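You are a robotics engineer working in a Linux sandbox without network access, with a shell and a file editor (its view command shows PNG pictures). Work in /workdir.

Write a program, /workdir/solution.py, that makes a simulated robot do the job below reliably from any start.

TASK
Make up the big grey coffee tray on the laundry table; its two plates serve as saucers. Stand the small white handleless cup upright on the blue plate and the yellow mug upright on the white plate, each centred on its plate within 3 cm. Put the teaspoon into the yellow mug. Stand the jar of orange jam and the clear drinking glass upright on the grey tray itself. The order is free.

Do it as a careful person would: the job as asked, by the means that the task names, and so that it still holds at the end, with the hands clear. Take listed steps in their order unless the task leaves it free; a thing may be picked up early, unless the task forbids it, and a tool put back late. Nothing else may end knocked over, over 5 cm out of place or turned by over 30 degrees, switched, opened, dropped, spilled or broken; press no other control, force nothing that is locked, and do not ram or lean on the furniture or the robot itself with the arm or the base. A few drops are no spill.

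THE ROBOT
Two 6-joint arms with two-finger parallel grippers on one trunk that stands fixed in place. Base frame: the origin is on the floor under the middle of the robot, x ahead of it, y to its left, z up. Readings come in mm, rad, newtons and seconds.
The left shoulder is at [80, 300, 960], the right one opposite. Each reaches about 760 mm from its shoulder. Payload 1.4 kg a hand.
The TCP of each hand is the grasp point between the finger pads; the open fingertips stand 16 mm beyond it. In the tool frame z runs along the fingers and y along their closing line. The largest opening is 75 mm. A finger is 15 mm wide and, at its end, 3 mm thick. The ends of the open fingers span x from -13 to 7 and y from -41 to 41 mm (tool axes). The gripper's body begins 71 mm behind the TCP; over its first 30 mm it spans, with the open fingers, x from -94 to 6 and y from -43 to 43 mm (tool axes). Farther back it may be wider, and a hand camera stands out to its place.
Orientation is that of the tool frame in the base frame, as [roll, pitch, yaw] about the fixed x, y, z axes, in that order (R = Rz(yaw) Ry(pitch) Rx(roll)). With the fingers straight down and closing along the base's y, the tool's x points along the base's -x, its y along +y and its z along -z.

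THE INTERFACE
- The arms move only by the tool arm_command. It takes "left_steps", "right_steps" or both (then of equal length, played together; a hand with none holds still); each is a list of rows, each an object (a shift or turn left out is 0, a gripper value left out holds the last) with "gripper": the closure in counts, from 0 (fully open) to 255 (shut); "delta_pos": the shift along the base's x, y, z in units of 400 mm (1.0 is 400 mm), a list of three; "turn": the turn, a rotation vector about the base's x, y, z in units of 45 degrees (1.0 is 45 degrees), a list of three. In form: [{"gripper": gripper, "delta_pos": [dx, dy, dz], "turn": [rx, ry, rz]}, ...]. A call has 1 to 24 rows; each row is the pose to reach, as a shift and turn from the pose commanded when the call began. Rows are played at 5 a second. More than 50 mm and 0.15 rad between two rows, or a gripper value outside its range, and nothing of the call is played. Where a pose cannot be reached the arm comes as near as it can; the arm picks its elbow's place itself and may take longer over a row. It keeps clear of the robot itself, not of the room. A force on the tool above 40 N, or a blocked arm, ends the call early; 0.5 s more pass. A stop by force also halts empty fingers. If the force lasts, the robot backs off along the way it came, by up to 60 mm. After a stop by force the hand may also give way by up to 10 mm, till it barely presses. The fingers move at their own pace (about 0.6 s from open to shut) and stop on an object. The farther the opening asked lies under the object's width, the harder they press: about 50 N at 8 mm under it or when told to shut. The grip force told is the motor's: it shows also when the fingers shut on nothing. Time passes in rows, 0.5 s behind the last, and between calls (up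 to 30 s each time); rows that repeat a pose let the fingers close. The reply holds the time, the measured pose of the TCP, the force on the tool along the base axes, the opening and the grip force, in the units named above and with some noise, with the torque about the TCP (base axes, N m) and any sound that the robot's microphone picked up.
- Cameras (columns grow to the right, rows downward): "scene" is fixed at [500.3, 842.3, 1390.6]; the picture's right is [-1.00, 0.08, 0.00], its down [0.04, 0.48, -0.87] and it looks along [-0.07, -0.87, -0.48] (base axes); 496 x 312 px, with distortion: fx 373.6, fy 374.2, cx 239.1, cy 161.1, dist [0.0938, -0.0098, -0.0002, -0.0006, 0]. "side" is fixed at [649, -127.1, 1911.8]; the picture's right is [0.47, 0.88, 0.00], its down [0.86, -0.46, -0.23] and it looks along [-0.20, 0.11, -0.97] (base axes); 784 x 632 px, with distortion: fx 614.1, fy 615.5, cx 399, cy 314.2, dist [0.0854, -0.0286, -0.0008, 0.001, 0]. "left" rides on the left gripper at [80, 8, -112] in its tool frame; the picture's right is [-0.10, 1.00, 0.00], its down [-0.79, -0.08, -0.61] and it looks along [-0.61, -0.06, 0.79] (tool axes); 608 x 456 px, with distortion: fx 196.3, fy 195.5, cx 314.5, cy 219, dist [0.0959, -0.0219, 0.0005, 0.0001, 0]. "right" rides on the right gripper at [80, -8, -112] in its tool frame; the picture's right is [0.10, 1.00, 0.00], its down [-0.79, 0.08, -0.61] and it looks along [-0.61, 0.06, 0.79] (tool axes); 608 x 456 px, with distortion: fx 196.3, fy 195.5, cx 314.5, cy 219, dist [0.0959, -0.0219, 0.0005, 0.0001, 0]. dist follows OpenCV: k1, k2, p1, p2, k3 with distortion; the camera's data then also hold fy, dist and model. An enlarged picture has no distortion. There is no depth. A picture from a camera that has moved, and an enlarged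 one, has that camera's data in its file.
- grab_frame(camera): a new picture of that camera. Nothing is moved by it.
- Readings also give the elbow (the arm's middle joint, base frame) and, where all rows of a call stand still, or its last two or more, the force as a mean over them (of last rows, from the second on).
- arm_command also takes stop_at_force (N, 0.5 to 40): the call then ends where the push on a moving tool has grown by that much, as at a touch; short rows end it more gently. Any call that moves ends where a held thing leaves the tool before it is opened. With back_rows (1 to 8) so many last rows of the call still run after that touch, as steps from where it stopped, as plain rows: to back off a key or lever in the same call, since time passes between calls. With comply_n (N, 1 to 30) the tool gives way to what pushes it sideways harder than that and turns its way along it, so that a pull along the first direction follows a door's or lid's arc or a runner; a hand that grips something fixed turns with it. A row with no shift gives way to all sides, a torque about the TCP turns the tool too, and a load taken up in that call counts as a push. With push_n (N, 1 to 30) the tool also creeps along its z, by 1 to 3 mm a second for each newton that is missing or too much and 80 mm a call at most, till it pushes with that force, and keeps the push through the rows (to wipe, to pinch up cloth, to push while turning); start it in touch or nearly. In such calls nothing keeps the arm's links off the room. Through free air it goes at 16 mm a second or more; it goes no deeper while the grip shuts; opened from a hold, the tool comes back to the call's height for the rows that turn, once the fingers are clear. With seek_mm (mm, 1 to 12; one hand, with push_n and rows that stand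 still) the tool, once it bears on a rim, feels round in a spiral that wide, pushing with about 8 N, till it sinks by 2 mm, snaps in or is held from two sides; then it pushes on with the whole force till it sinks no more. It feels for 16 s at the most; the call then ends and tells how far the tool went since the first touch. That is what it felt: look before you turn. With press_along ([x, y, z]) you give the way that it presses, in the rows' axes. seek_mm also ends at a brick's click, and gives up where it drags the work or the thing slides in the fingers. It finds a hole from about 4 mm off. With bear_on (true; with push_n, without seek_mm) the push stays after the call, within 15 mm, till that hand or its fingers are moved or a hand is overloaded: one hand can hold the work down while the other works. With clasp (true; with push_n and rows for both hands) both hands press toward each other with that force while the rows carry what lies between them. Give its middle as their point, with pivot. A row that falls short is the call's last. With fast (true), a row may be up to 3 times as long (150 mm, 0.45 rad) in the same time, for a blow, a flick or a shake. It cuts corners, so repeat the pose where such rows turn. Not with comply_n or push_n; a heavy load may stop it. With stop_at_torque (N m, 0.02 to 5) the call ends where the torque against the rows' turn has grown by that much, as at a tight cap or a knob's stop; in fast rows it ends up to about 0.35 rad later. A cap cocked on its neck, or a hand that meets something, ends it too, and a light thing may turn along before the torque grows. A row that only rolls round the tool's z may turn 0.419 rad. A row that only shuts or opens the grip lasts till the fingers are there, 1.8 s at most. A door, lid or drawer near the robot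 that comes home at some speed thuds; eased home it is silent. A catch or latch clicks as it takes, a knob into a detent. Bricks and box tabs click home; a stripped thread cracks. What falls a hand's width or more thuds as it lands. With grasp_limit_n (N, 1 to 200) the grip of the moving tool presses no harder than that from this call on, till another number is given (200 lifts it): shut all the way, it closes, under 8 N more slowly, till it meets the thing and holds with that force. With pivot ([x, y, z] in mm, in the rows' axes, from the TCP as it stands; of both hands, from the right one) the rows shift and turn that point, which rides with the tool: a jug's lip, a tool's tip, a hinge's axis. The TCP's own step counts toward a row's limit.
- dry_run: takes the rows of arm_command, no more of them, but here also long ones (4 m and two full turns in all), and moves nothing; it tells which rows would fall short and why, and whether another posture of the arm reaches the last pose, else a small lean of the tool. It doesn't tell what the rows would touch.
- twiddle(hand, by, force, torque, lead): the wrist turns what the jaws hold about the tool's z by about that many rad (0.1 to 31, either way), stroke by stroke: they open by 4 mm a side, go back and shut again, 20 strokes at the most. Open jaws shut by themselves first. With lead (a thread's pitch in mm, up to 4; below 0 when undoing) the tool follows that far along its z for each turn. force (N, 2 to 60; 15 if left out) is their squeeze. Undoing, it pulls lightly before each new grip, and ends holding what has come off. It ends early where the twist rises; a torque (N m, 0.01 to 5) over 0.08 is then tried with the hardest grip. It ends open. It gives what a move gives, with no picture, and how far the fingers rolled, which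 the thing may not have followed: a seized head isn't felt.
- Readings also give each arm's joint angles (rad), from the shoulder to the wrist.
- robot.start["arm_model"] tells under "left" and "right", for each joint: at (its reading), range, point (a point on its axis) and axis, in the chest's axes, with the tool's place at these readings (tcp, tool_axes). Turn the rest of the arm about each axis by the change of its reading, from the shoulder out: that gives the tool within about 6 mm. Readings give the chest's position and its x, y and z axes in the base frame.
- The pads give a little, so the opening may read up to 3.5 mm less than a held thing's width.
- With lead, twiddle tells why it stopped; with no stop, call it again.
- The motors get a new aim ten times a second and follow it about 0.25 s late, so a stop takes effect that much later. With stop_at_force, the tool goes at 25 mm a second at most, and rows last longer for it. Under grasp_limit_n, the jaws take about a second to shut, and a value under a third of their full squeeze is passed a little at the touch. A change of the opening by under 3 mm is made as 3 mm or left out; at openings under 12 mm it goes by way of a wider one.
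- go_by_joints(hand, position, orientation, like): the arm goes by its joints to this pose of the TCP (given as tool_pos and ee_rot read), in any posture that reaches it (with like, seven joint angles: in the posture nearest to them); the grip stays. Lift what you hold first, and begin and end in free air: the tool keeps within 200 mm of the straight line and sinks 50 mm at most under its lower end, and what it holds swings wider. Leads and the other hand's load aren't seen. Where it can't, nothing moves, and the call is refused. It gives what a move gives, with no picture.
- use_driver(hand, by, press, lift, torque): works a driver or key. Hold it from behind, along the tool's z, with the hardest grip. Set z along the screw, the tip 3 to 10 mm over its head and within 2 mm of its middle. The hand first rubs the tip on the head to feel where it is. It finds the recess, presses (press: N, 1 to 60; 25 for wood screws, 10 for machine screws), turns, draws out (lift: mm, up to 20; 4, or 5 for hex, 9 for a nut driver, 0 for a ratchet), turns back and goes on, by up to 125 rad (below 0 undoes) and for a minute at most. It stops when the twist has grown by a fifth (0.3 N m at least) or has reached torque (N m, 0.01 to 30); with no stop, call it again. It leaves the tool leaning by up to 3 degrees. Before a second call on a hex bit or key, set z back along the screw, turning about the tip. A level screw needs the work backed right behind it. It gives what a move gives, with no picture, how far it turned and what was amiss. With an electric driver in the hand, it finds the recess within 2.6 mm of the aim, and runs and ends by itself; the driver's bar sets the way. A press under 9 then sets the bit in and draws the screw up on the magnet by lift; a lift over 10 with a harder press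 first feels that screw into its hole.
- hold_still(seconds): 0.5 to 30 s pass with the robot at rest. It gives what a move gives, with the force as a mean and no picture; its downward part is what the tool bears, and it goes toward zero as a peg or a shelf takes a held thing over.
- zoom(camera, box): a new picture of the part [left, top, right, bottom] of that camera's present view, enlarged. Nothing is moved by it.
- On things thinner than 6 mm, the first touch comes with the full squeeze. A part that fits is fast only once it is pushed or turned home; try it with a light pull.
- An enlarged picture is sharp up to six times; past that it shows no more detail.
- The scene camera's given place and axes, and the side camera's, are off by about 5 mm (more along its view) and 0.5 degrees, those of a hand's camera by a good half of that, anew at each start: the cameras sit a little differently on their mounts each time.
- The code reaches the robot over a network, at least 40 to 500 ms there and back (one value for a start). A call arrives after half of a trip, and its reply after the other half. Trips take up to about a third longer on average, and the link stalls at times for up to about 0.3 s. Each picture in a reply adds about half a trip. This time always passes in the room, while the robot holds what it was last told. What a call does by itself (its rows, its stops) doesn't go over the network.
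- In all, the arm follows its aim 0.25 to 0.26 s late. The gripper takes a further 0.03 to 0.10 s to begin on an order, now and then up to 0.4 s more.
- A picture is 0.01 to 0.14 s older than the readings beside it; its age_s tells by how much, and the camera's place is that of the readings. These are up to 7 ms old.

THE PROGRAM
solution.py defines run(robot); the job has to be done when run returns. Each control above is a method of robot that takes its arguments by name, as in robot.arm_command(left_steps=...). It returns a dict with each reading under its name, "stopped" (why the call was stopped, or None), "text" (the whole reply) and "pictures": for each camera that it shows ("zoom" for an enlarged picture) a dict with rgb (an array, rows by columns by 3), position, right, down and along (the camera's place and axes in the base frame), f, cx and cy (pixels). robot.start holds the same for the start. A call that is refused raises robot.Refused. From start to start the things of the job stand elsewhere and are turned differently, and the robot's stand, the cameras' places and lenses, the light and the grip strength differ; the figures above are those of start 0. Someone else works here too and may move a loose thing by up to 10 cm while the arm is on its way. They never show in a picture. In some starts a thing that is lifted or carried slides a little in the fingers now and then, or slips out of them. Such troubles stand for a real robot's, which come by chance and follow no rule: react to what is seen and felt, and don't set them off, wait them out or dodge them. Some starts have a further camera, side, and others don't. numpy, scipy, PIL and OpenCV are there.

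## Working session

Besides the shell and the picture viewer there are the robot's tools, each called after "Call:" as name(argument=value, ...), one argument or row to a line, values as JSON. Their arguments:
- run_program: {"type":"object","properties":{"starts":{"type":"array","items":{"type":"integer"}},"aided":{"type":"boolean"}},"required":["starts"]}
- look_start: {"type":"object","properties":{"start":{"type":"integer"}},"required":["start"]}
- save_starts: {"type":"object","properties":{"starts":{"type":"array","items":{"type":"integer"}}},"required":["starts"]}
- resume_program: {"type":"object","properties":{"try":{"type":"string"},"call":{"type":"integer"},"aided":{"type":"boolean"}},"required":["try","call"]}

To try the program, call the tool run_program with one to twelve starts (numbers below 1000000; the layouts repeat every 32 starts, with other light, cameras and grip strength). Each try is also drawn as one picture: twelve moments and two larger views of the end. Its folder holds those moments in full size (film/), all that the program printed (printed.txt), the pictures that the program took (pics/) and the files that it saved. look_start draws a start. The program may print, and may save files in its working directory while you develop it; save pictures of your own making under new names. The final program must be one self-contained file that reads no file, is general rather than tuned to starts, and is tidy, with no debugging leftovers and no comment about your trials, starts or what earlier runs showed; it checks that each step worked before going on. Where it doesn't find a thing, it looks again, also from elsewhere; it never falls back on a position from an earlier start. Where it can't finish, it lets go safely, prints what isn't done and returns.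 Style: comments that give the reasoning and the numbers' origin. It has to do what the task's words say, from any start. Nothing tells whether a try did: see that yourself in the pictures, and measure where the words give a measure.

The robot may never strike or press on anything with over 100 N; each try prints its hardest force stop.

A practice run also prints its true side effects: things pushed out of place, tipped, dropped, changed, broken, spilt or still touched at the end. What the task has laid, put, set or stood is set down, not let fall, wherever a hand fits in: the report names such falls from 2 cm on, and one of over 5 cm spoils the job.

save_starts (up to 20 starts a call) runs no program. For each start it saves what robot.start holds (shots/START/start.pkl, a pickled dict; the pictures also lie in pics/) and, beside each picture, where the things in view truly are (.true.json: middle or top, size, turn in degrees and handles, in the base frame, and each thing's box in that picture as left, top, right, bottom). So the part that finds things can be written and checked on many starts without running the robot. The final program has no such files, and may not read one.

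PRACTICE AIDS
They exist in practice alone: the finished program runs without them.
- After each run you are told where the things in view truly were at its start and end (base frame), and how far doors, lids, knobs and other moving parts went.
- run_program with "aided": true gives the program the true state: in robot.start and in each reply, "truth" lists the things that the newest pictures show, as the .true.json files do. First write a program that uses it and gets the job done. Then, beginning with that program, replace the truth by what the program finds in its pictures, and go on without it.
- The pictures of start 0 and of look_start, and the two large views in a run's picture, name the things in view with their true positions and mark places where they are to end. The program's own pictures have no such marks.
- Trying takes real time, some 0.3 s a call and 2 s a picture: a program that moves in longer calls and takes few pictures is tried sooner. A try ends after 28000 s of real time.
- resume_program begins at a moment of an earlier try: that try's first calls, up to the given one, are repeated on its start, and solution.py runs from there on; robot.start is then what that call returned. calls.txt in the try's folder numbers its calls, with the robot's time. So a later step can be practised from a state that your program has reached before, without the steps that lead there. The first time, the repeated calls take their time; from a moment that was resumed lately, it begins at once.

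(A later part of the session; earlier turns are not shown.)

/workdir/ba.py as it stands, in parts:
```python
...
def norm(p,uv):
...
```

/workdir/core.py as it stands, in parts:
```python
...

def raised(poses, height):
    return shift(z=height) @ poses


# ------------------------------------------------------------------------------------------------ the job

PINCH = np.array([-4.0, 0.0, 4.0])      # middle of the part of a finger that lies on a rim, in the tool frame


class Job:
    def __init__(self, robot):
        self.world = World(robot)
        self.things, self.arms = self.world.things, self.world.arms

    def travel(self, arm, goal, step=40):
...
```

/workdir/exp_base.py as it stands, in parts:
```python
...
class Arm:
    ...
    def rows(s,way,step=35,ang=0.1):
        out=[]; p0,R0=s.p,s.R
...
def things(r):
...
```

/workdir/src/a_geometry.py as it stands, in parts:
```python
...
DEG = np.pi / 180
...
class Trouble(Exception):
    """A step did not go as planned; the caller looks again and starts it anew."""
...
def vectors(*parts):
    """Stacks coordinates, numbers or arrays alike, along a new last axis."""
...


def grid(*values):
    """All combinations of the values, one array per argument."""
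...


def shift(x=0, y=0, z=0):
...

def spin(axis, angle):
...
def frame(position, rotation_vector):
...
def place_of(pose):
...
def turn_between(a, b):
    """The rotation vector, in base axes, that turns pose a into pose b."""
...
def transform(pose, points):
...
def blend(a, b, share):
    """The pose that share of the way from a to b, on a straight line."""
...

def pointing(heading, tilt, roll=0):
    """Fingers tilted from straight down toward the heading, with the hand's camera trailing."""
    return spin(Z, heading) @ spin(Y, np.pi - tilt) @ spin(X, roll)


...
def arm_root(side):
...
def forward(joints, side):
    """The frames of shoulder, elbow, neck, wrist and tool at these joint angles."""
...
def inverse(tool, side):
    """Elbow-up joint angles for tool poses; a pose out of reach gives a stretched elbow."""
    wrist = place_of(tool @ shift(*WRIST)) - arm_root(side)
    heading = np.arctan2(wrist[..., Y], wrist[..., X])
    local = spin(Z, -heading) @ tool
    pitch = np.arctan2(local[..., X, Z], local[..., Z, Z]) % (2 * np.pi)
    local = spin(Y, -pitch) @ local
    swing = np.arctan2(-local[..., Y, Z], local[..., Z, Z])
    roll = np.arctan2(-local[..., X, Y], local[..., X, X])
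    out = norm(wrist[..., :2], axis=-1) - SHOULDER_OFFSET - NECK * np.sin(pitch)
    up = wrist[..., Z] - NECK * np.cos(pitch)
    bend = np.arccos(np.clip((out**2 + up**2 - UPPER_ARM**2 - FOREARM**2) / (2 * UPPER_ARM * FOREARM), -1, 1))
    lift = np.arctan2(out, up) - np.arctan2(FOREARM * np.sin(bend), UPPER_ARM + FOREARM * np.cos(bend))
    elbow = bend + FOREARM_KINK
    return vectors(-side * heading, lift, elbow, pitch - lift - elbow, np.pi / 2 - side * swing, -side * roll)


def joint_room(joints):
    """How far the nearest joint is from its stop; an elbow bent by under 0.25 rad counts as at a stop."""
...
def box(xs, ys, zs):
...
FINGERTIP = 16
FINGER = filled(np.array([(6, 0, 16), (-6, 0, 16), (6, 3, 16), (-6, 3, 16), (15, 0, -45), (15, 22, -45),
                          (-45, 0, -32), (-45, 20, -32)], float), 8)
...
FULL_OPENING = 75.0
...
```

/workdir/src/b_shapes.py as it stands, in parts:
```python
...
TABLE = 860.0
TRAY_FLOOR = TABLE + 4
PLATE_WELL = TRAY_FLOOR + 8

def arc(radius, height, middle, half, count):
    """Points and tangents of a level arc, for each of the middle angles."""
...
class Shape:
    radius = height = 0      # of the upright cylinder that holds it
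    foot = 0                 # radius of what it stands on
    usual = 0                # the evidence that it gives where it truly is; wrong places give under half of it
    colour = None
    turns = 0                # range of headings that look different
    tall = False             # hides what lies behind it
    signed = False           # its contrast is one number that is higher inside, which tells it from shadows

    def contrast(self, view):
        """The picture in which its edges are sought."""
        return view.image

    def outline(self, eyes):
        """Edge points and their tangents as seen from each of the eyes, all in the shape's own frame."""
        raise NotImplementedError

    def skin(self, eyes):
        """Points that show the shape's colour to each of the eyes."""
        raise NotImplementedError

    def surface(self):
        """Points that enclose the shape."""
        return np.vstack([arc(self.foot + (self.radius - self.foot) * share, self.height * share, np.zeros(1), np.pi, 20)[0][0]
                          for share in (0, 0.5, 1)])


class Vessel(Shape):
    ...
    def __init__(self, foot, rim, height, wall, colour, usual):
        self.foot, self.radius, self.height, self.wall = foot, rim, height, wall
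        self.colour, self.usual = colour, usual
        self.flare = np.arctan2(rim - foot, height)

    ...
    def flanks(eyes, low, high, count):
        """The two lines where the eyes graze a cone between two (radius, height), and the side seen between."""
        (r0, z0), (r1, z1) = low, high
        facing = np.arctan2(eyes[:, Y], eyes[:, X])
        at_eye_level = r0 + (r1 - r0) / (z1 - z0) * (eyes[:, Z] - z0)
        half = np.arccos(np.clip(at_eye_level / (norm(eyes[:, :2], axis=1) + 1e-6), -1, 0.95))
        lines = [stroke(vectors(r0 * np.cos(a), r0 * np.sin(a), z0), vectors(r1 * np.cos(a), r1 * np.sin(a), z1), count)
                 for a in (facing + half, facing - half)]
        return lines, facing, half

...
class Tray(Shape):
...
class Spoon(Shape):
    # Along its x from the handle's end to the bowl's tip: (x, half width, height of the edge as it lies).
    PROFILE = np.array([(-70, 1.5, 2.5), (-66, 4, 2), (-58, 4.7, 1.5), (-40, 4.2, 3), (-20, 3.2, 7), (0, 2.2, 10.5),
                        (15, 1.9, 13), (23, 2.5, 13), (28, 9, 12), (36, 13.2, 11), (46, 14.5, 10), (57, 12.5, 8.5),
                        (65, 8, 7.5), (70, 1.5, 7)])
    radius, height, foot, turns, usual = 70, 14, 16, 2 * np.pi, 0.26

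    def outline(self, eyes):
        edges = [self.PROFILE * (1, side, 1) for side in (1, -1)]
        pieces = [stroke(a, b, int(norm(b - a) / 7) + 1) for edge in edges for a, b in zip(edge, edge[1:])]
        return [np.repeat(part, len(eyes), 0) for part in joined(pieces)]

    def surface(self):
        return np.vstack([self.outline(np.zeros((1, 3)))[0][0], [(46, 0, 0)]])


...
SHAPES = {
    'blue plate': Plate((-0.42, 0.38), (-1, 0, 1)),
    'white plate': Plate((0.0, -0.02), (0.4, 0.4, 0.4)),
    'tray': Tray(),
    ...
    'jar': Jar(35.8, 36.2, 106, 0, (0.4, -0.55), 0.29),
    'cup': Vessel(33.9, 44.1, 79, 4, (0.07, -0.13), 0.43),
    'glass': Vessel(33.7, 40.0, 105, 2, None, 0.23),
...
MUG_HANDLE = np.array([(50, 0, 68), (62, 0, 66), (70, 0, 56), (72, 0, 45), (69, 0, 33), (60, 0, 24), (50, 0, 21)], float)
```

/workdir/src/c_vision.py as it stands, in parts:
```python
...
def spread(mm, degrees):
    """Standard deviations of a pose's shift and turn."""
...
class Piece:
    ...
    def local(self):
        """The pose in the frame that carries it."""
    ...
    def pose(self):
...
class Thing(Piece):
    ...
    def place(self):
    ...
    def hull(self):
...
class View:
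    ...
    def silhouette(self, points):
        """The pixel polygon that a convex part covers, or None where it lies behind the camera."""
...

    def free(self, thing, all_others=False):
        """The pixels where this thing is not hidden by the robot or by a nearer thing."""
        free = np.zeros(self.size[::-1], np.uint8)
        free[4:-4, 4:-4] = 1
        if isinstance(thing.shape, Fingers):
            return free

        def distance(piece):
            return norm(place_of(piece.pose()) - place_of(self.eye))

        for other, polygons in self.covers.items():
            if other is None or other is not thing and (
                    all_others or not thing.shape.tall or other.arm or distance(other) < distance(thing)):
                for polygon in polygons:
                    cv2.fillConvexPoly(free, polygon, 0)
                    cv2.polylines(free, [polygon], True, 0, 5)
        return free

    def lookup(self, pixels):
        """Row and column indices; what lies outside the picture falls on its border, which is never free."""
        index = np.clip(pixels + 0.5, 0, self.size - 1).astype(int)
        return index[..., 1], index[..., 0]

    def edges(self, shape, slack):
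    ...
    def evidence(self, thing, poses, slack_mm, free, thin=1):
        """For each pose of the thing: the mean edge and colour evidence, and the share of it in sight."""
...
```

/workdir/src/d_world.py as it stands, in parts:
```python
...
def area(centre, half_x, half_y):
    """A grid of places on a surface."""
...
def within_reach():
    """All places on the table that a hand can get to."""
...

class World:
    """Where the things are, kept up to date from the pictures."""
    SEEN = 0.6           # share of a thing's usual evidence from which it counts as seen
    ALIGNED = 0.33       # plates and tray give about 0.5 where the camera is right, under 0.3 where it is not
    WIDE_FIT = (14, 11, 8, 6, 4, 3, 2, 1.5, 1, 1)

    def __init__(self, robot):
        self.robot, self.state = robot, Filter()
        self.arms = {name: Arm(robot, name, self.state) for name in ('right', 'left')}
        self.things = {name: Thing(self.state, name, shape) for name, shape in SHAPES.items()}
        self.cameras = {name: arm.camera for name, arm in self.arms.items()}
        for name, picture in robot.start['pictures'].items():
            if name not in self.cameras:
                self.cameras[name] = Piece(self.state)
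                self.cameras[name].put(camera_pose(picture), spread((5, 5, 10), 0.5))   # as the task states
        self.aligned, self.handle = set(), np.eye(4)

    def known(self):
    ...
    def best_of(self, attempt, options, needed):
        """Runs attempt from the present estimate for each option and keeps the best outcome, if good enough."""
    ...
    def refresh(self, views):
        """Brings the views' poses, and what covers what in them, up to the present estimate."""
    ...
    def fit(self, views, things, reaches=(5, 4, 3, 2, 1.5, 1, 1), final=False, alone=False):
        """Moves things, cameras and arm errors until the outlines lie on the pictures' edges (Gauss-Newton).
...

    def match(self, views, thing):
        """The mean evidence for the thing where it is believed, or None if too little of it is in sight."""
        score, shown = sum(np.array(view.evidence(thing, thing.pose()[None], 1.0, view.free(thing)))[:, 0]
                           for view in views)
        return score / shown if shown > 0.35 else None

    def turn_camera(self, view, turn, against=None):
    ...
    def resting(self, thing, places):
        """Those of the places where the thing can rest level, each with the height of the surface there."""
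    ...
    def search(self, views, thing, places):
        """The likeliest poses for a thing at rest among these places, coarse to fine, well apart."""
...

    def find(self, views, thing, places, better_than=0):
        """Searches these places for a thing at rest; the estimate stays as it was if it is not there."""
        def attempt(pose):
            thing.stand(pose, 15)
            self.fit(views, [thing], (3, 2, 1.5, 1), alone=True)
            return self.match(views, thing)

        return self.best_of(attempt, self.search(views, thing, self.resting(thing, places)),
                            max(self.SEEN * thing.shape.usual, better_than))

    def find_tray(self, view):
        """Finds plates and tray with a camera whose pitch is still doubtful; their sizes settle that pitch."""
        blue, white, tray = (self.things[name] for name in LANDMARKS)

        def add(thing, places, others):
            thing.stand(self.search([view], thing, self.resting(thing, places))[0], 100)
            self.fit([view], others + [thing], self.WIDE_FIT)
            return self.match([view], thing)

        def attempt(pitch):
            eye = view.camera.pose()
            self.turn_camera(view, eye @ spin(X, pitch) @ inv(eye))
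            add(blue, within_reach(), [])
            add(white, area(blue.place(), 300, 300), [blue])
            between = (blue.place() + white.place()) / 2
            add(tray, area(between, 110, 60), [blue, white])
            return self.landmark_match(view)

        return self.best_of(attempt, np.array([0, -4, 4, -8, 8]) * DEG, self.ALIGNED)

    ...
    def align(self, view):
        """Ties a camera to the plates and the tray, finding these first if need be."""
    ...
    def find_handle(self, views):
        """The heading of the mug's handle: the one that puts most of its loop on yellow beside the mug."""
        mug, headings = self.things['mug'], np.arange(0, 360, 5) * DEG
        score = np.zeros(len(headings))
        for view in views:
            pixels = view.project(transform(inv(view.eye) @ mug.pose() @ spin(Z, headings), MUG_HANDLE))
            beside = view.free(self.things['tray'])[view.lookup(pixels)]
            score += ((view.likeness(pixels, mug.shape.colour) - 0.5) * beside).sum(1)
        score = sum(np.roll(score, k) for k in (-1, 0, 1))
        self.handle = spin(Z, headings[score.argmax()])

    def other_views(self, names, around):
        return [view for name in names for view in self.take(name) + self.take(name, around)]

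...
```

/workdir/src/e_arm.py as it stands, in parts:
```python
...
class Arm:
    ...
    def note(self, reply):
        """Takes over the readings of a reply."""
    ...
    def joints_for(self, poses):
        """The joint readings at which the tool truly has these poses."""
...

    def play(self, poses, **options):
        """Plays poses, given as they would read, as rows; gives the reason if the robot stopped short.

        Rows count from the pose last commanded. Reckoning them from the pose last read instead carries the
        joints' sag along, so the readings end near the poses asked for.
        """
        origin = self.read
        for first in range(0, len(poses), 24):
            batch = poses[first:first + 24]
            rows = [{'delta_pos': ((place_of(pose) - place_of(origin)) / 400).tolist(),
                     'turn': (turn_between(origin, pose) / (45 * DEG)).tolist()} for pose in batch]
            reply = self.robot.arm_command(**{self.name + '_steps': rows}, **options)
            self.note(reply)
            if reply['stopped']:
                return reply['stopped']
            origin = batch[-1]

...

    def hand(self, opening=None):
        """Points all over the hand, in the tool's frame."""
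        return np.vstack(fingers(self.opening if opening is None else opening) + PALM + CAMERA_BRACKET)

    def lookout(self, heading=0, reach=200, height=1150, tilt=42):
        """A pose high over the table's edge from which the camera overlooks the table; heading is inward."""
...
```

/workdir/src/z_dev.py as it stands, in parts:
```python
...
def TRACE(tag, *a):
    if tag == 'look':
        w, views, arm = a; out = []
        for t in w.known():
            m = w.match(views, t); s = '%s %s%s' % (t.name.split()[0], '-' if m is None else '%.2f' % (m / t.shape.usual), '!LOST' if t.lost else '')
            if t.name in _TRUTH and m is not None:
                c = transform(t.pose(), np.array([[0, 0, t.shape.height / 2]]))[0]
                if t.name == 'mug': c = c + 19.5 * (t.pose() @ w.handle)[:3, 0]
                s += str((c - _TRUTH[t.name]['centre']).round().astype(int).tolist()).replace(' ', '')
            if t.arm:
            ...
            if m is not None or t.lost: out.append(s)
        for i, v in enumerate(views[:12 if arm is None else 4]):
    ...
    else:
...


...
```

```bash
cd /workdir; python3 - <<'E'
p='src/a_geometry.py'; s=open(p).read()
s=s.replace('''def pointing(''','''def raised(poses, height):
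    return shift(z=height) @ poses


def heading_of(vector):
    return np.arctan2(vector[..., Y], vector[..., X])


def levelled(pose, height):
    """The same place and heading, but upright at that height."""
    return shift(*place_of(pose)[:2], height) @ spin(Z, heading_of(pose[:3, X]))


def pointing(''').replace("heading = np.arctan2(wrist[..., Y], wrist[..., X])","heading = heading_of(wrist)")
open(p,'w').write(s)

p='src/b_shapes.py'; s=open(p).read()
s=s.replace("PLATE_WELL = TRAY_FLOOR + 8","PLATE_WELL = TRAY_FLOOR + 4.5").replace("(0.07, -0.13), 0.43)","None, 0.36)").replace("facing = np.arctan2(eyes[:, Y], eyes[:, X])","facing = heading_of(eyes)")
s=s.replace("    tall = False             # hides what lies behind it\n","    tall = False             # hides what lies behind it\n    faint = False            # needs an enlargement even from close by\n")
s=s.replace("self.colour, self.usual = colour, usual\n","self.colour, self.usual, self.faint = colour, usual, usual < 0.25\n").replace("radius, height, foot, turns, usual = 70, 14, 16, 2 * np.pi, 0.26","radius, height, foot, turns, usual, faint = 70, 14, 16, 2 * np.pi, 0.26, True")
s=s.replace('''    def skin(self, eyes):
        facing''','''    def mouth(self):
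        return arc(self.radius - self.wall - 2, self.height, np.zeros(1), np.pi, 20)[0][0]

    def skin(self, eyes):
        facing''')
open(p,'w').write(s)

p='src/c_vision.py'; s=open(p).read()
i=s.index("    def free(self"); j=s.index("    def lookup")
s=s[:i]+'''    def free(self, thing, all_others=False):
        """The pixels where this thing is not hidden by the robot or by a nearer thing."""
        def distance(piece):
            return norm(piece.place() - place_of(self.eye))

        free = np.zeros(self.size[::-1], np.uint8)
        free[4:-4, 4:-4] = 1
        for other, polygons in self.covers.items():
            if other is thing or isinstance(thing.shape, Fingers):
                continue
            if other is None or other.arm or all_others or not thing.shape.tall or distance(other) < distance(thing):
                cover = np.zeros_like(free)
                for polygon in polygons:
                    cv2.fillConvexPoly(cover, polygon, 1)
                    cv2.polylines(cover, [polygon], True, 1, 5)
                if other and (thing.name, other.name) == ('spoon', 'mug'):
                    mouth = self.silhouette(transform(other.pose(), other.shape.mouth()))
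                    if mouth is not None:
                        cv2.fillConvexPoly(cover, mouth, 0)
                free &= 1 - cover
        return free

'''+s[j:]
open(p,'w').write(s)

p='src/d_world.py'; s=open(p).read()
s=s.replace("self.aligned, self.handle = set(), np.eye(4)","self.aligned = []")
s=s.replace('''        score, shown = sum(np.array(view.evidence(thing, thing.pose()[None], 1.0, view.free(thing)))[:, 0]
                           for view in views)
        return score / shown if shown > 0.35 else None
''','''        score, shown = np.array([view.evidence(thing, thing.pose()[None], 1.0, view.free(thing))
                                 for view in views])[..., 0].T
        return score.sum() / shown.sum() if shown.max() > 0.4 else None
''')
i=s.index("    def find(self"); j=s.index("    def find_tray")
s=s[:i]+'''    def find(self, views, thing, places):
        """Seeks a thing at rest where it was and on these places; if it is at neither, it is marked as lost."""
        def attempt(pose):
            thing.stand(pose, 15)
            self.fit(views, [thing], (3, 2, 1.5, 1), alone=True)
            return self.match(views, thing)

        before = [] if thing.anchor is None or thing.lost else [thing.pose()]
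        poses = before + self.search(views, thing, self.resting(thing, places))
        thing.lost = not self.best_of(attempt, poses, self.SEEN * thing.shape.usual)
        if thing.name == 'mug' and not thing.lost:
            self.find_handle(views)

'''+s[j:]
s=s.replace("        self.handle = spin(Z, headings[score.argmax()])\n","        mug.stand(mug.pose() @ spin(Z, headings[score.argmax()]))\n")
i=s.index("    def other_views")
s=s[:i]+'''    def find_in_mug(self, views):
        """Seeks the spoon leaning in the mug, to any side and rolled any way."""
        spoon, mug = self.things['spoon'], self.things['mug']
        toward, roll, lean = grid(np.arange(0, 360, 4) * DEG, np.arange(0, 360, 30) * DEG, np.arange(22, 42, 3) * DEG)
        # At rest the handle lies on the rim, so the lean tells where the tip stands.
        poses = spoon_in_mug(mug, toward, lean, roll, 29 - (mug.shape.height - MUG_BOTTOM) * np.tan(lean))
        self.refresh(views)
        score = sum(view.evidence(spoon, poses, 2.0, view.free(spoon))[0] for view in views)

        def attempt(pose):
            spoon.put(pose, spread(3, 4))
            self.fit(views, [spoon], (3, 2, 1.5, 1), alone=True)
            return self.match(views, spoon, 0.25)

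        return self.best_of(attempt, poses[np.argsort(-score)[:3]], self.SEEN * spoon.shape.usual)

    def present(self):
        return [thing for thing in self.known() if not thing.lost]

    def in_mug(self, thing):
        return thing.name == 'spoon' and thing.arm is None and thing.anchor is not None and thing.pose()[Z, X] < -0.5

    def seen(self, views, thing, share=SEEN):
        """Whether the thing shows where it is believed; None if it is out of sight."""
        match = self.match(views, thing)
        return None if match is None else bool(match > share * thing.shape.usual)

    def update(self, views):
        """Enters into the filter what these views show where it is believed."""
        self.fit(views, [thing for thing in self.present() if self.seen(views, thing)], (2, 1.5, 1, 1), final=True)
        for thing in self.known():
            self.state.cov[thing.slot[:2], thing.slot[:2]] += 0.5**2     # keeps the filter open to corrections

    def look(self, arm, *wanted):
        """Updates all that this hand's camera sees, and gives the views.

        What does not show where it was is sought round about, with the other cameras' help.
        """
        views = self.take(arm.name)
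        for thing in wanted:
            if thing.shape.faint:
                views += self.take(arm.name, thing.hull())
        self.fit(views, self.present())
        doubtful = [thing for thing in self.known() if thing.arm is None and not self.in_mug(thing) and (
            not self.seen(views, thing, 0.75) if thing in wanted
            else not thing.lost and self.seen(views, thing, 0.5) is False)]
        if doubtful:
            around = np.vstack([thing.place() + box((-130, 130), (-130, 130), (0, 100)) for thing in doubtful])
            for name in self.aligned:
                views += self.take(name, around)
            self.fit(views, self.present())
            for thing in doubtful:
                if not self.seen(views, thing, 0.8):
                    self.find(views, thing, area(thing.place(), 126, 126))     # things may be moved by 10 cm
                else:
                    thing.lost = False
        self.update(views)
        TRACE('look', self, views, arm)
        return views

    def survey(self):
        """With all cameras, from where the hands are now: checks every thing and seeks those that are missing."""
        views = []
        for name in self.cameras:
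            whole = self.take(name)
            if name not in self.aligned and self.align(whole[0]):
                self.aligned.append(name)
            views += whole * (name in self.aligned)
        if not views:
            return
        tray = self.things['tray'].place()
        for name in self.aligned:
            for side in (1, 0, -1):       # the table left of the tray, the tray, and the table right of it
                if not (side and name in self.arms and self.arms[name].side != side):
                    views += self.take(name, tray + box((-170, 110), np.array([-180, 180]) + 400 * side, (0, 100)))
        self.fit(views, self.present())
        for thing in self.things.values():
            if thing.arm is None and (thing.anchor is None or thing.lost or not self.seen(views, thing, 0.75)):
                if self.in_mug(thing) and self.find_in_mug(views):
                    thing.lost = False
                else:
                    self.find(views, thing, area(tray, 126, 126) if thing.name == 'tray' else within_reach())
        self.update(views)
        TRACE('look', self, views, None)
'''
s=s.replace("def match(self, views, thing):","def match(self, views, thing, least_shown=0.4):").replace("shown.max() > 0.4","shown.max() > least_shown")
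s=s.replace('''class World:''','''def spoon_in_mug(mug, toward, lean, roll, tip_offset):
    """Poses of the spoon with its tip on the mug's bottom and its handle leaning toward a heading."""
    tip = Spoon.PROFILE[-1] * (1, 0, 1)
    return (shift(*mug.place()) @ spin(Z, toward) @ shift(tip_offset, 0, MUG_BOTTOM) @ spin(Y, np.pi / 2 + lean)
            @ spin(X, roll) @ shift(*-tip))


class World:''')
open(p,'w').write(s)
open('src/b_shapes.py','a').write("MUG_BOTTOM = 6.0\n")

p='src/e_arm.py'; s=open(p).read()
i=s.index("    def play(self"); j=s.index("    def hand(self")
s=s[:i]+'''    def command(self, rows, **options):
        reply = self.robot.arm_command(**{self.name + '_steps': rows}, **options)
        self.note(reply)
        if reply['stopped']:
            raise Trouble('the %s arm stopped: %s' % (self.name, reply['stopped']))

    def play(self, poses, **options):
        """Plays poses, given as they would read, as rows.

        Rows count from the pose last commanded. Reckoning them from the pose last read instead carries the
        joints' sag along, so the readings end near the poses asked for.
        """
        origin = self.read
        for first in range(0, len(poses), 24):
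            batch = poses[first:first + 24]
            self.command([{'delta_pos': ((place_of(pose) - place_of(origin)) / 400).tolist(),
                           'turn': (turn_between(origin, pose) / (45 * DEG)).tolist()} for pose in batch], **options)
            origin = batch[-1]

    def follow(self, joint_path, step, **options):
        """Passes through these joint readings with rows of at most step mm, easing in and out."""
        knots = np.concatenate([[self.read], forward(np.array(joint_path), self.side)[-1]])
        rows_needed = np.maximum(norm(np.diff(place_of(knots), axis=0), axis=1),
                                 300 * norm(turn_between(knots[:-1], knots[1:]), axis=1)) / step
        marks = np.r_[0, np.cumsum(rows_needed + 1e-6)]
        count = int(marks[-1] + 2.6)
        pace = np.minimum(1, np.minimum(np.arange(count), np.arange(count)[::-1]) * 0.5 + 0.35)
        along = np.interp(np.cumsum(pace) / pace.sum() * marks[-1], marks, np.arange(len(knots)))
        index = np.minimum(along.astype(int), len(knots) - 2)
        self.play([blend(knots[i], knots[i + 1], at - i) for i, at in zip(index, along)], **options)

    def straight(self, goal, step=12, **options):
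        """Moves the tool on a straight line to a true pose."""
        start = self.pose()
        self.follow(self.joints_for(np.array([blend(start, goal, s) for s in (0.25, 0.5, 0.75, 1)])), step, **options)

    def height_over(self, goal):
        return self.pose()[Z, 3] - goal[Z, 3]

    def descend(self, goal, within=2.0):
        """Comes down to a true pose in shrinking moves, and tells whether it got there.

        The joints' friction puts the tool some 10 mm off whenever it turns back, but hardly while it goes on.
        """
        for _ in range(7):
            left = self.height_over(goal)
            if left < within:
                break
            self.straight(raised(goal, 0 if left < 9 else 4 if left < 22 else 14), 10)
        return self.height_over(goal) < within + 2

    def rise(self, height):
        """Goes straight up; a new load first sags the soft joints by up to 25 mm, which is made up for."""
        goal = raised(self.pose(), height)
        for _ in range(3):
            if self.height_over(goal) < -8:
                self.straight(goal, 10)

    def touch_down(self, goal):
        """Comes down to where a surface is expected, and on until the tool sinks no more."""
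        self.descend(raised(goal, 4))
        for _ in range(6):
            before = self.height_over(goal)
            self.straight(raised(goal, before - 6), 4)
            if before - self.height_over(goal) < 1.5 and (self.height_over(goal) < 4 or _ > 3):
                break
        return self.height_over(goal)

    def grip(self, opening, **options):
        self.command([{'gripper': int(round(255 * (1 - opening / FULL_OPENING)))}], **options)

'''+s[j:]
open(p,'w').write(s)
E
cat > src/f_plan.py <<'E'


# ----------------------------------------------------------------------------------------------- planning

def obstacles(world, ignore):
    """The things at rest as upright cylinders: middle, radius and top."""
    for thing in world.known():
        if thing.arm is None and thing.name == 'mug':
            yield from ((point, 8, point[Z] + 6) for point in transform(thing.pose(), MUG_HANDLE[:4]))
        if thing.arm is None and thing.name == 'spoon' and thing not in ignore:
            spine = transform(thing.pose(), Spoon.PROFILE[[0, 3, 4, 5, 7, 10]] * (1, 0, 1))
            yield from ((point, 10, point[Z]) for point in spine)
        elif thing.arm is None and thing.name != 'tray' and thing not in ignore:
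            yield thing.place(), thing.shape.radius, thing.place()[Z] + thing.shape.height


def gap_to(out, up):
    """Distance to a solid from how far out of its side and over its top a point is; negative inside."""
    return np.where((out > 0) & (up > 0), np.hypot(out, up), np.maximum(out, up))


def clearance(world, poses, points, ignore=()):
    """For each tool pose: the least distance of these tool points from the table and what is on it."""
    points = transform(poses, points)
    x, y, z = np.moveaxis(points.astype(np.float32), -1, 0)
    gaps = z - TABLE
    for middle, radius, top in obstacles(world, ignore):
        gaps = np.minimum(gaps, gap_to(np.hypot(x - float(middle[X]), y - float(middle[Y])) - radius, z - float(top)))
    tray = world.things['tray']
    if tray.anchor is not None:
        beyond = (np.abs(transform(inv(tray.pose()), points)[..., :2]) - Tray.FLAT).max(-1)
        gaps = np.minimum(gaps, gap_to(np.abs(beyond - 10) - 10, z - TABLE - Tray.height))     # a rim 20 mm wide
        # Beside the back of the tray lie odds and ends, up to a rolled pair of socks high.
        gaps = np.minimum(gaps, gap_to(np.maximum(tray.place()[X] + 110 - x, 35 - beyond), z - TABLE - 50))
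    return gaps.min(-1)


def route(world, arm, goal, margin):
    """Joint readings from here to the goal's, with the shoulder raised as far as hand and load need to pass.

    Blending the joints keeps within their ranges, and raising the shoulder is always within reach.
    """
    points = np.vstack([arm.hand()] + [transform(thing.local(), thing.shape.surface())
                                       for thing in world.known() if thing.arm is arm])
    path = np.linspace(arm.joints, goal, int(norm(goal - arm.joints) / 0.05) + 2)
    raise_by, tight = np.zeros(len(path)), np.arange(len(path))
    while len(tight) and raise_by.max() < 0.8:
        tight = tight[clearance(world, arm.pose(path[tight] + raise_by[tight, None] * SHOULDER_UP), points) < margin]
        raise_by[tight] += 0.01
    # Rise early and sink late, since the arm cuts corners.
    steps = np.abs(np.arange(len(path)) - np.arange(len(path))[:, None])
    raise_by = np.maximum(raise_by - 0.04 * np.maximum(steps - 1, 0), 0).max(1)
    return np.vstack([path + raise_by[:, None] * SHOULDER_UP, goal])


SHOULDER_UP = np.array([0, -1, 0, 0, 0, 0])


def merit(world, arm, poses, hover, points, ignore=()):
    """How well the arm can come down to each pose from hover mm above: 1 with room to spare, under 0 not at all."""
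    room = np.minimum(joint_room(arm.joints_for(poses)), joint_room(arm.joints_for(raised(poses, hover))))
    result = np.minimum(room / 0.2, 1)
    able = np.flatnonzero(result > 0)
    for chunk in np.array_split(able, len(able) // 200 + 1):
        result[chunk] = np.minimum(result[chunk], clearance(world, poses[chunk], points, ignore) / 22)
    return result


def wrist_strain(arm, poses):
    """How far the wrist is swung and rolled from its middle."""
    return norm(arm.joints_for(poses)[..., 4:] - (np.pi / 2, 0), axis=-1)


def vessel_grips(shape, side, tilt, heading):
    """Tool poses in a vessel's frame. The vessels are wider than the hand opens, so it pinches their wall
    from above, with the vessel to one side of it; the jar it takes across the lid."""
    finger = transform(pointing(0, tilt), FINGER)
    lowest = finger[..., Z].min(-1)
    if isinstance(shape, Jar):
        bite, radius, lean = 19, 0, 0          # down to the neck under the lid
    else:
        # A flat finger lies in the round wall as a chord, which grows too long when it is deep and tilted.
        bite = np.interp(tilt, np.array([35, 60]) * DEG, (25, 17))
        radius, lean = shape.radius - shape.wall / 2, shape.flare
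    along = np.where(finger[..., Z] < (lowest + bite)[..., None], finger[..., X], np.nan)
    middle = 0.5 * (np.nanmean(along, -1) + 0.5 * (np.nanmin(along, -1) + np.nanmax(along, -1)))
    return (spin(Z, heading) @ shift(0, -side * radius, shape.height) @ spin(X, side * lean)
            @ shift(-middle, 0, -lowest - bite) @ pointing(0, tilt))


def plan_vessel(world, arm, thing, spot):
    """The best tool pose in which to take a vessel that is to stand on the spot, and its merit."""
    headings = np.arange(-100, 101, 8) * DEG
    side, tilt, heading = grid((1, -1), np.arange(15, 61, 5) * DEG, headings)
    grips, hand = vessel_grips(thing.shape, side, tilt, heading), arm.hand(opening_for(thing))[::2]
    takes = shift(*thing.place()) @ grips
    take = merit(world, arm, takes, VESSEL_HOVER, hand, [thing])
    put = merit(world, arm, shift(*spot) @ grips, PUT_HOVER, hand, [thing])
    both = np.minimum(take, np.repeat(put.reshape(-1, len(headings)).max(1), len(headings)))   # any heading will do
    best = np.argmax(both - 0.25 * wrist_strain(arm, takes) - 0.8 * np.abs(tilt - 25 * DEG))
    TRACE('plan', arm.name, thing.name, side[best], round(tilt[best] / DEG), round(heading[best] / DEG), take[best], both[best])
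    return takes[best], both[best]


def plan_put(world, arm, thing, spot):
    """The best tool pose that stands the held vessel upright on the spot, and its merit."""
    poses = shift(*spot) @ spin(Z, np.arange(0, 360, 4) * DEG) @ inv(thing.local())
    put = merit(world, arm, poses, PUT_HOVER, arm.hand(opening_for(thing))[::2])
    best = np.argmax(put - 0.15 * wrist_strain(arm, poses))
    return poses[best], put[best]


def plan_dip(world, arm, spoon_in_hand, coarse=1):
    """The best tool pose that stands a spoon, held so, bowl down in the mug, and its merit."""
    mug = world.things['mug']
    toward, roll, lean = grid(np.arange(0, 360, 10 * coarse) * DEG, np.arange(0, 360, 10 * coarse) * DEG,
                              np.arange(4, 29, 4 * coarse) * DEG)
    # The part inside the mug is centred in its mouth, a little to the bowl's favour as that is wider.
    poses = spoon_in_mug(mug, toward, lean, roll, -28 * np.tan(lean)) @ inv(spoon_in_hand)
    hand = arm.hand(20)
    dip = merit(world, arm, poses, DIP_HOVER, hand[norm(hand, axis=1) > 40][::3], [world.things['spoon']])
    score = dip - 1.2 * lean**2
    best = score.argmax()
    return poses[best], score[best]


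def plan_spoon(world, arm):
    """The best tool pose in which to take the spoon's handle by its edges, fingertips on the surface."""
    spoon = world.things['spoon']
    askews = np.array([0, -8, 8, -16, 16]) * DEG       # the closing fingers turn the light spoon into line
    end_on, tilt, askew = grid((0, np.pi), np.arange(-50, 36, 8) * DEG, askews)
    lowest = transform(pointing(0, tilt), FINGER)[..., Z].min(-1)
    grips = spin(Z, end_on) @ shift(0, 0, -lowest) @ pointing(0, tilt)
    tip_middle = transform(grips, np.array([[0, 0, FINGERTIP - 3]]))[:, 0]
    grips = shift(-tip_middle[:, X]) @ grips
    takes = spoon.pose() @ shift(SPOON_GRIP) @ spin(Z, askew) @ grips
    hand = arm.hand(SPOON_OPENING)
    take = merit(world, arm, takes, SPOON_HOVER, hand[hand[:, Z] < -20][::2], [spoon]) - 1.0 * np.abs(askew)
    for first in range(0, len(take), len(askews)):
        group = slice(first, first + len(askews))
        if take[group].max() > 0:
            take[group] = np.minimum(take[group], plan_dip(world, arm, inv(shift(SPOON_GRIP) @ grips[first]), 2)[1])
    best = np.argmax(take - 0.3 * np.abs(askew) - 0.1 * np.abs(tilt))
    TRACE('plan', arm.name, 'spoon', round(end_on[best] / DEG), round(tilt[best] / DEG), round(askew[best] / DEG), take[best])
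    return takes[best], take[best]


def opening_for(thing):
    return {'jar': FULL_OPENING, 'spoon': SPOON_OPENING}.get(thing.name, 44)


SPOON_GRIP, SPOON_OPENING = -32.0, 32.0
VESSEL_HOVER, PUT_HOVER, SPOON_HOVER, DIP_HOVER = 45.0, 35.0, 35.0, 95.0
E
cat > src/g_job.py <<'E'


# ------------------------------------------------------------------------------------------------ the job

# The mug goes first, while the front of the tray is empty; the spoon has to leave that front before
# the jar and the glass stand there.
GOALS = {'mug': 'white plate', 'cup': 'blue plate', 'spoon': 'mug', 'jar': 'tray', 'glass': 'tray'}


class Job:
    def __init__(self, robot):
        self.world = World(robot)
        self.things, self.arms = self.world.things, self.world.arms
        self.busy = None       # the arm that is out over the table

    def travel(self, arm, goal, higher=0.0):
        """Takes an arm to a true pose, or by a raised shoulder that many mm over it, round all that is known."""
        if self.busy not in (None, arm):
            self.park(self.busy)
        self.busy = arm
        loaded = any(thing.arm is arm for thing in self.things.values())
        joints = arm.joints_for(goal) + SHOULDER_UP * higher / norm(place_of(goal) - arm_root(arm.side))
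        arm.follow(route(self.world, arm, joints, 20), 22 if loaded else 40)

    def park(self, arm, *lookout):
        self.busy = None
        self.travel(arm, arm.lookout(*lookout or [6 - 6 * arm.side]))
        self.busy = None

    def begin(self):
        for arm in self.arms.values():
            # The hand may stand between things, so it first goes straight up; up there it has to tilt.
            start = arm.pose()
            heading = heading_of(place_of(start) - arm_root(arm.side))
            lifted = raised(start, 155)
            lifted[:3, :3] = (spin(Z, heading) @ spin(Y, -30 * DEG) @ spin(Z, -heading) @ start)[:3, :3]
            arm.straight(lifted, 35)
            self.park(arm)
        for arm in self.arms.values():
            views = self.world.take(arm.name, transform(arm.pose(), box((-40, 14), (-45, 45), (-35, 20))))
            self.world.fit(views, [arm.fingers], final=True)
        self.world.survey()

    def tray_spot(self, thing, arm):
        """A free place on the tray's floor, handy for that arm."""
        tray = self.things['tray']
        places = transform(tray.pose(), vectors(*grid(np.arange(-170, 171, 5), np.arange(-215, 216, 5)), 0))
        room = (Tray.FLAT - np.abs(transform(inv(tray.pose()), places)[:, :2])).min(1) - thing.shape.radius
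        for middle, radius, top in obstacles(self.world, [thing]):
            gap = norm(places[:, :2] - middle[:2], axis=1) - radius - thing.shape.radius
            room = np.minimum(room, gap if top < TABLE + 40 else gap / 2)      # fingers must fit beside tall things
        distance = norm(places - arm_root(arm.side), axis=1)
        if thing.name == 'jar' and not self.is_done('glass'):      # the nearest place is left to the glass
            room = np.minimum(room, (norm(places - self.tray_spot(self.things['glass'], arm), axis=1) - 78) / 2)
        return np.r_[places[np.argmax(np.minimum(room, 20) - 0.03 * distance), :2], TRAY_FLOOR]

    def spot(self, thing, arm):
        goal = self.things[GOALS[thing.name]]
        return self.tray_spot(thing, arm) if goal.name == 'tray' else np.r_[goal.place()[:2], PLATE_WELL]

    def plan(self, thing, arm):
        if thing.name == 'spoon':
            return plan_spoon(self.world, arm)
        return plan_vessel(self.world, arm, thing, self.spot(thing, arm))

    def sight(self, arm, *things):
        views = self.world.look(arm, *things)
        for thing in things:
            if thing.lost:
                raise Trouble('the %s is not where it was' % thing.name)
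        return views

    def take(self, thing):
        plans = {arm: self.plan(thing, arm) for arm in self.arms.values()}
        arm = max(plans, key=lambda arm: plans[arm][1])
        grip, quality = plans[arm]
        hover = SPOON_HOVER if thing.name == 'spoon' else VESSEL_HOVER
        arm.grip(opening_for(thing))
        # A first look from over the tallest thing, since something may have been moved meanwhile.
        higher = max(TABLE + 150 - grip[Z, 3] - hover, 0)
        for _ in range(5):
            if quality <= 0:
                raise Trouble('no grip on the %s is within reach' % thing.name)
            planned_at = thing.pose()
            self.travel(arm, raised(grip, hover), higher)
            self.sight(arm, thing)
            if norm(thing.place() - place_of(planned_at)) > 12:
                grip, quality = self.plan(thing, arm)
                continue
            grip = self.carried_along(thing, planned_at) @ grip
            if not higher:
                break
            higher = 0
        else:
            raise Trouble('the %s keeps moving' % thing.name)
        planned_at = thing.pose()
        if thing.name == 'spoon':
            TRACE('touch', arm.touch_down(grip))
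        else:
            arm.descend(grip)
        self.sight(arm, thing)
        miss = place_of(inv(arm.pose()) @ self.carried_along(thing, planned_at) @ grip)
        TRACE('miss', miss)
        if norm(miss) > (7 if thing.name == 'jar' else 10):
            raise Trouble('the fingers did not get round the %s' % thing.name)
        arm.grip(0)
        TRACE('width', thing.name, arm.opening)
        thing.put(inv(arm.pose()) @ thing.pose(), spread(4, 5), arm)
        self.check_grip(thing)
        arm.rise(25)
        self.watch_load(thing)

    @staticmethod
    def carried_along(thing, before):
        return thing.pose() @ inv(before) if thing.shape.turns else shift(*thing.place() - place_of(before))

    def check_grip(self, thing):
        low, high = (50, 66) if thing.name == 'jar' else (1.5, 16)
        if not low < thing.arm.opening < high:
            raise Trouble('the fingers do not hold the %s' % thing.name)

    def watch_load(self, thing, *others):
        """Measures how the held thing lies in the fingers now."""
        self.check_grip(thing)
        thing.put(thing.local(), spread(4, 5), thing.arm)
        return self.sight(thing.arm, thing, *others)

    def stand(self, thing):
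        arm, goal = thing.arm, self.things[GOALS[thing.name]]
        spot = self.spot(thing, arm)
        for _ in range(4):
            put, quality = plan_put(self.world, arm, thing, spot)
            TRACE('put', spot, quality)
            self.travel(arm, raised(put, PUT_HOVER))
            self.watch_load(thing, *[goal] * (goal.name != 'tray'))
            spot = self.spot(thing, arm)
            if norm(thing.place()[:2] - spot[:2]) < 20:
                break
        put = levelled(shift(*spot - thing.place()) @ thing.pose(), spot[Z]) @ inv(thing.local())
        TRACE('touch', arm.touch_down(put))
        self.watch_load(thing)
        TRACE('stands', thing.place() - spot)
        if thing.place()[Z] - spot[Z] > 8:
            raise Trouble('the %s does not reach its place' % thing.name)
        rest = levelled(thing.pose(), spot[Z])
        arm.grip(FULL_OPENING if thing.name == 'jar' else 30)
        thing.stand(rest)
        arm.rise(VESSEL_HOVER)
        self.sight(arm, thing)

    def dip(self, spoon):
        arm, mug = spoon.arm, self.things['mug']
        for _ in range(4):
            dip, quality = plan_dip(self.world, arm, spoon.local())
            TRACE('dip', quality, (dip @ spoon.local())[:3, X], dip[:3, Z])
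            mug_at, in_hand = mug.pose(), spoon.local()
            self.travel(arm, raised(dip, DIP_HOVER))
            self.watch_load(spoon, mug)
            dip = self.carried_along(mug, mug_at) @ dip @ in_hand @ inv(spoon.local())
            if norm((place_of(dip) - place_of(arm.pose()))[:2]) < 15:
                break
        arm.descend(raised(dip, 70))
        self.watch_load(spoon, mug)
        arm.descend(raised(dip, 2))
        self.watch_load(spoon, mug)
        TRACE('tip', transform(spoon.pose(), Spoon.PROFILE[-1:] * (1, 0, 1))[0] - mug.place())
        rest = spoon.pose()
        arm.grip(SPOON_OPENING)
        spoon.put(rest, spread(10, 10))
        arm.straight(raised(arm.pose() @ shift(z=-45), 25))
        self.travel(arm, arm.pose(), 70)
        views = self.world.look(arm, mug, spoon)
        TRACE('in mug', self.world.find_in_mug(views))
        TRACE('look', self.world, views, arm)

    def is_done(self, name):
        thing, goal = self.things[name], self.things[GOALS[name]]
        if thing.anchor is None or thing.lost or thing.arm or goal.lost:
            return False
        if name == 'spoon':
            return self.world.in_mug(thing)
        if goal.name == 'tray':
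            return abs(thing.place()[Z] - TRAY_FLOOR) < 2
        return norm(thing.place()[:2] - goal.place()[:2]) < 20

    def do(self):
        self.begin()
        for name in GOALS:
            thing = self.things[name]
            self.take(thing)
            self.dip(thing) if name == 'spoon' else self.stand(thing)
        self.park(self.busy)
        self.world.survey()
        print({name: self.is_done(name) for name in GOALS})


def run(robot):
    Job(robot).do()
E
sed -i 's/(t.pose() @ w.handle)\[:3, 0\]/t.pose()[:3, 0]/' src/z_dev.py; python3 build.py dev; python3 -c "import solution"
cat > tr.sh <<'E'
#!/bin/bash
# compact trace: no small moves
grep -v "^best_of" $1/trace.txt | grep -v "^  c.* g[0-9]*  $" | cut -c1-${2:-260}
E
chmod +x tr.sh
```

```text
(no output)
```

Call:
run_program(
  starts=[1],
  aided=true,
)

```text
start 1: the program ran to its end; ended at 143 s after 86 calls; force stops 0; side effects: teaspoon is still touched; picture: runs/009_start1/film.png
truly, at the start (base frame, mm): small cup middle [598.0, -457.0, 899.0], turned 134.0 degrees; plate middle [630.0, -166.0, 875.0], turned 90.0 degrees; mug middle [584.0, 392.0, 901.0], turned 90.0 degrees; plate middle [630.0, 46.0, 875.0], turned 90.0 degrees; teaspoon middle [450.0, -60.0, 871.0], turned 90.0 degrees; apricot jam jar middle [410.0, 280.0, 911.0], turned -167.0 degrees; drip tray top [570.0, -60.0, 864.0], turned 90.0 degrees; drinking glass middle [616.0, 225.0, 913.0], turned 5.0 degrees; lid middle [410.0, 280.0, 959.0], turned -167.0 degrees; coin middle [700.0, -470.0, 861.0], turned 90.0 degrees; brass bangle middle [720.0, 495.0, 870.0], turned 90.0 degrees; thread drawer middle [623.0, 540.0, 668.0], slid to 0.0 (shut 0.0, open 368.0); denim patch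 middle [733.0, 352.0, 861.0], its own corners [[673.0, 438.0, 862.0], [662.0, 280.0, 862.0], [789.0, 268.0, 863.0], [800.0, 426.0, 861.0]], 100% lying open; notions tray middle [720.0, 520.0, 880.0], turned -90.0 degrees; peg drawer middle [623.0, -600.0, 668.0], slid to 0.0 (shut 0.0, open 368.0); rolled sports sock pair middle [712.0, -347.0, 883.0]
truly, at the end (base frame, mm): small cup middle [632.0, -165.0, 908.0], turned -169.0 degrees; plate middle [630.0, -166.0, 875.0], turned 90.0 degrees; mug middle [641.0, 60.0, 910.0], turned 67.0 degrees; plate middle [630.0, 46.0, 875.0], turned 90.0 degrees; teaspoon middle [447.0, -60.0, 895.0], turned 88.0 degrees; apricot jam jar middle [410.0, 280.0, 911.0], turned -167.0 degrees; drip tray top [570.0, -60.0, 864.0], turned 90.0 degrees; drinking glass middle [616.0, 225.0, 913.0], turned 5.0 degrees; drip tray middle [570.0, -60.0, 869.0], turned 90.0 degrees; lid middle [410.0, 280.0, 959.0], turned -167.0 degrees; rolled sports sock pair middle [712.0, -347.0, 883.0]; button blank middle [770.0, 100.0, 862.0], turned 90.0 degrees; ultrasonic start button middle [837.0, -60.0, 898.0], slid to -0.0 (shut 0.0, open 4.0); button blank middle [810.0, 110.0, 862.0], turned 90.0 degrees; rechargeable battery middle [860.0, -160.0, 885.0], turned 90.0 degrees; rechargeable battery middle [860.0, -195.0, 885.0], turned 90.0 degrees
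truly, parts that move: thread drawer slides from 0 (shut) to 368 (open) mm: 0 at the start, 0 to 0 on the way, 0 at the end; peg drawer slides from 0 (shut) to 368 (open) mm: 0 at the start, 0 to 0 on the way, 0 at the end; bobbin winder slider slides from 0 (shut) to 30 (open) mm: 0 at the start, 0 to 0 on the way, 0 at the end; button press lever turns from -55 (shut) to 0 (open) degrees: -55 at the start, -55 to -55 on the way, -55 at the end; ultrasonic start button slides from 0 (shut) to 4 (open) mm: -0 at the start, -0 to -0 on the way, -0 at the end; ultrasonic cleaner lid turns from 0 (shut) to 100 (open) degrees: -0 at the start, -0 to -0 on the way, -0 at the end
self.take(thing)
    ~~~~~~~~~^^^^^^^
  File "solution.py", line 1297, in take
    self.watch_load(thing)
    ~~~~~~~~~~~~~~~^^^^^^^
  File "solution.py", line 1310, in watch_load
    self.check_grip(thing)
    ~~~~~~~~~~~~~~~^^^^^^^
  File "solution.py", line 1306, in check_grip
    raise Trouble('the fingers do not hold the %s' % thing.name)
<run_path>.Trouble: the fingers do not hold the spoon
```

```bash
cd /workdir; ./tr.sh runs/009_start1
```

```text
look#0 None n=14: blue 0.87; white 1.24; tray 0.95; mug 1.14[-1,0,0]; jar 1.15[-2,0,2]; cup 1.02[-5,0,0]; glass 1.02[-2,-1,-1]; spoon 1.07[-3,1,0]
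plan right mug -1 25 52 -1.25 -1.25
plan left mug 1 50 -12 1.0 1.0
look#1 left n=1: blue 0.99; white 1.31; mug 0.92[-1,0,0]; glass 0.80[-2,-1,-1]
look#2 left n=1: blue 0.90; mug 1.02[-1,0,0]; glass 0.67[-2,0,-1]
look#3 left n=1: blue 0.87; white 1.20; mug 1.15[-1,0,0]; glass 0.73[-2,0,-1]
miss [-0.18 -0.3   0.69]
width mug 7.2
look#4 left n=1: blue 0.90; mug 1.24[-3,0,2] HELD tilt 1.6(2) dev [-3.0, -6.9, 1.6, -1.0, 1.2, 0.0]; glass 0.65[-2,-1,0]
put [626.89  45.44 868.5 ] 1.0
look#5 left n=5: blue 0.86; white 1.09; tray 0.70; mug 1.21[-5,1,1] HELD tilt 3.3(3) dev [0.5, -1.0, -0.0, -0.8, -0.4, 0.0]; cup 0.96[-5,0,0]; glass 1.02[-2,-1,0]; spoon 0.96[-3,1,0]
touch 2.63
look#6 left n=1: blue 0.90; white 0.96; mug 1.02[-5,0,1] HELD tilt 1.4(1) dev [-0.0, -0.3, 0.5, -0.2, 0.3, -0.0]; cup 1.03[-5,0,0]
stands [ 5.16 -3.15  2.6 ]
look#7 left n=1: blue 0.95; mug 0.90[-3,0,0]; cup 0.93[-5,0,0]
plan right cup -1 35 -12 1.0 1.0
plan left cup 1 25 -60 -1.26 -1.26
look#8 right n=1: cup 0.95[-5,0,0]
look#9 right n=1: cup 0.95[-5,0,0]
look#10 right n=1: cup 0.97[-6,0,0]
miss [-0.94  0.23 -2.68]
width cup 5.8
look#11 right n=1: cup 1.22[-7,0,2] HELD tilt 1.9(2) dev [1.0, -0.9, 2.3, -1.9, 0.4, -0.0]
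put [ 625.17 -167.02  868.5 ] 0.95
look#12 right n=1: blue 1.08; white 1.41; mug 1.14[-3,1,0]; cup 1.17[-6,0,0] HELD tilt 1.2(1) dev [-1.2, 0.2, 0.8, 0.1, 0.9, -0.0]; glass 0.96[-3,-1,0]
touch 0.56
look#13 right n=1: blue 1.03; white 1.37; mug 1.11[-4,1,0]; cup 0.93[-5,-1,1] HELD tilt 1.0(2) dev [0.2, -0.2, 0.3, -0.1, -0.1, -0.0]; glass 0.79[-3,-1,0]
stands [1.29 0.93 1.85]
look#14 right n=1: white 1.31; mug 1.18[-4,1,0]; cup 0.80[-5,-1,0]; glass 0.97[-3,-1,0]
plan right spoon 180 -2 8 0.86
plan left spoon 180 30 0 -0.06
look#15 right n=2: blue 1.04; white 1.28; mug 0.81[-4,1,0]; cup 1.02[-5,-1,0]; spoon 0.94[-3,1,0]
look#16 right n=2: blue 0.94; cup 1.11[-5,-1,0]; spoon 1.01[-3,1,0]
touch -1.81
look#17 right n=2: cup 1.05[-5,-1,0]; spoon 1.00[-3,1,0]
miss [-0.55 -1.15 -1.54]
width spoon 6.5
Traceback (most recent call last):
  File "solution.py", line 1444, in run
    _run(_Rec(robot))
    ~~~~^^^^^^^^^^^^^
  File "solution.py", line 1384, in run
    Job(robot).do()
    ~~~~~~~~~~~~~^^
  File "solution.py", line 1376, in do
    self.take(thing)
    ~~~~~~~~~^^^^^^^
  File "solution.py", line 1297, in take
    self.watch_load(thing)
    ~~~~~~~~~~~~~~~^^^^^^^
  File "solution.py", line 1310, in watch_load
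    self.check_grip(thing)
    ~~~~~~~~~~~~~~~^^^^^^^
  File "solution.py", line 1306, in check_grip
    raise Trouble('the fingers do not hold the %s' % thing.name)
<run_path>.Trouble: the fingers do not hold the spoon

cpu 34 s, calls 87
```

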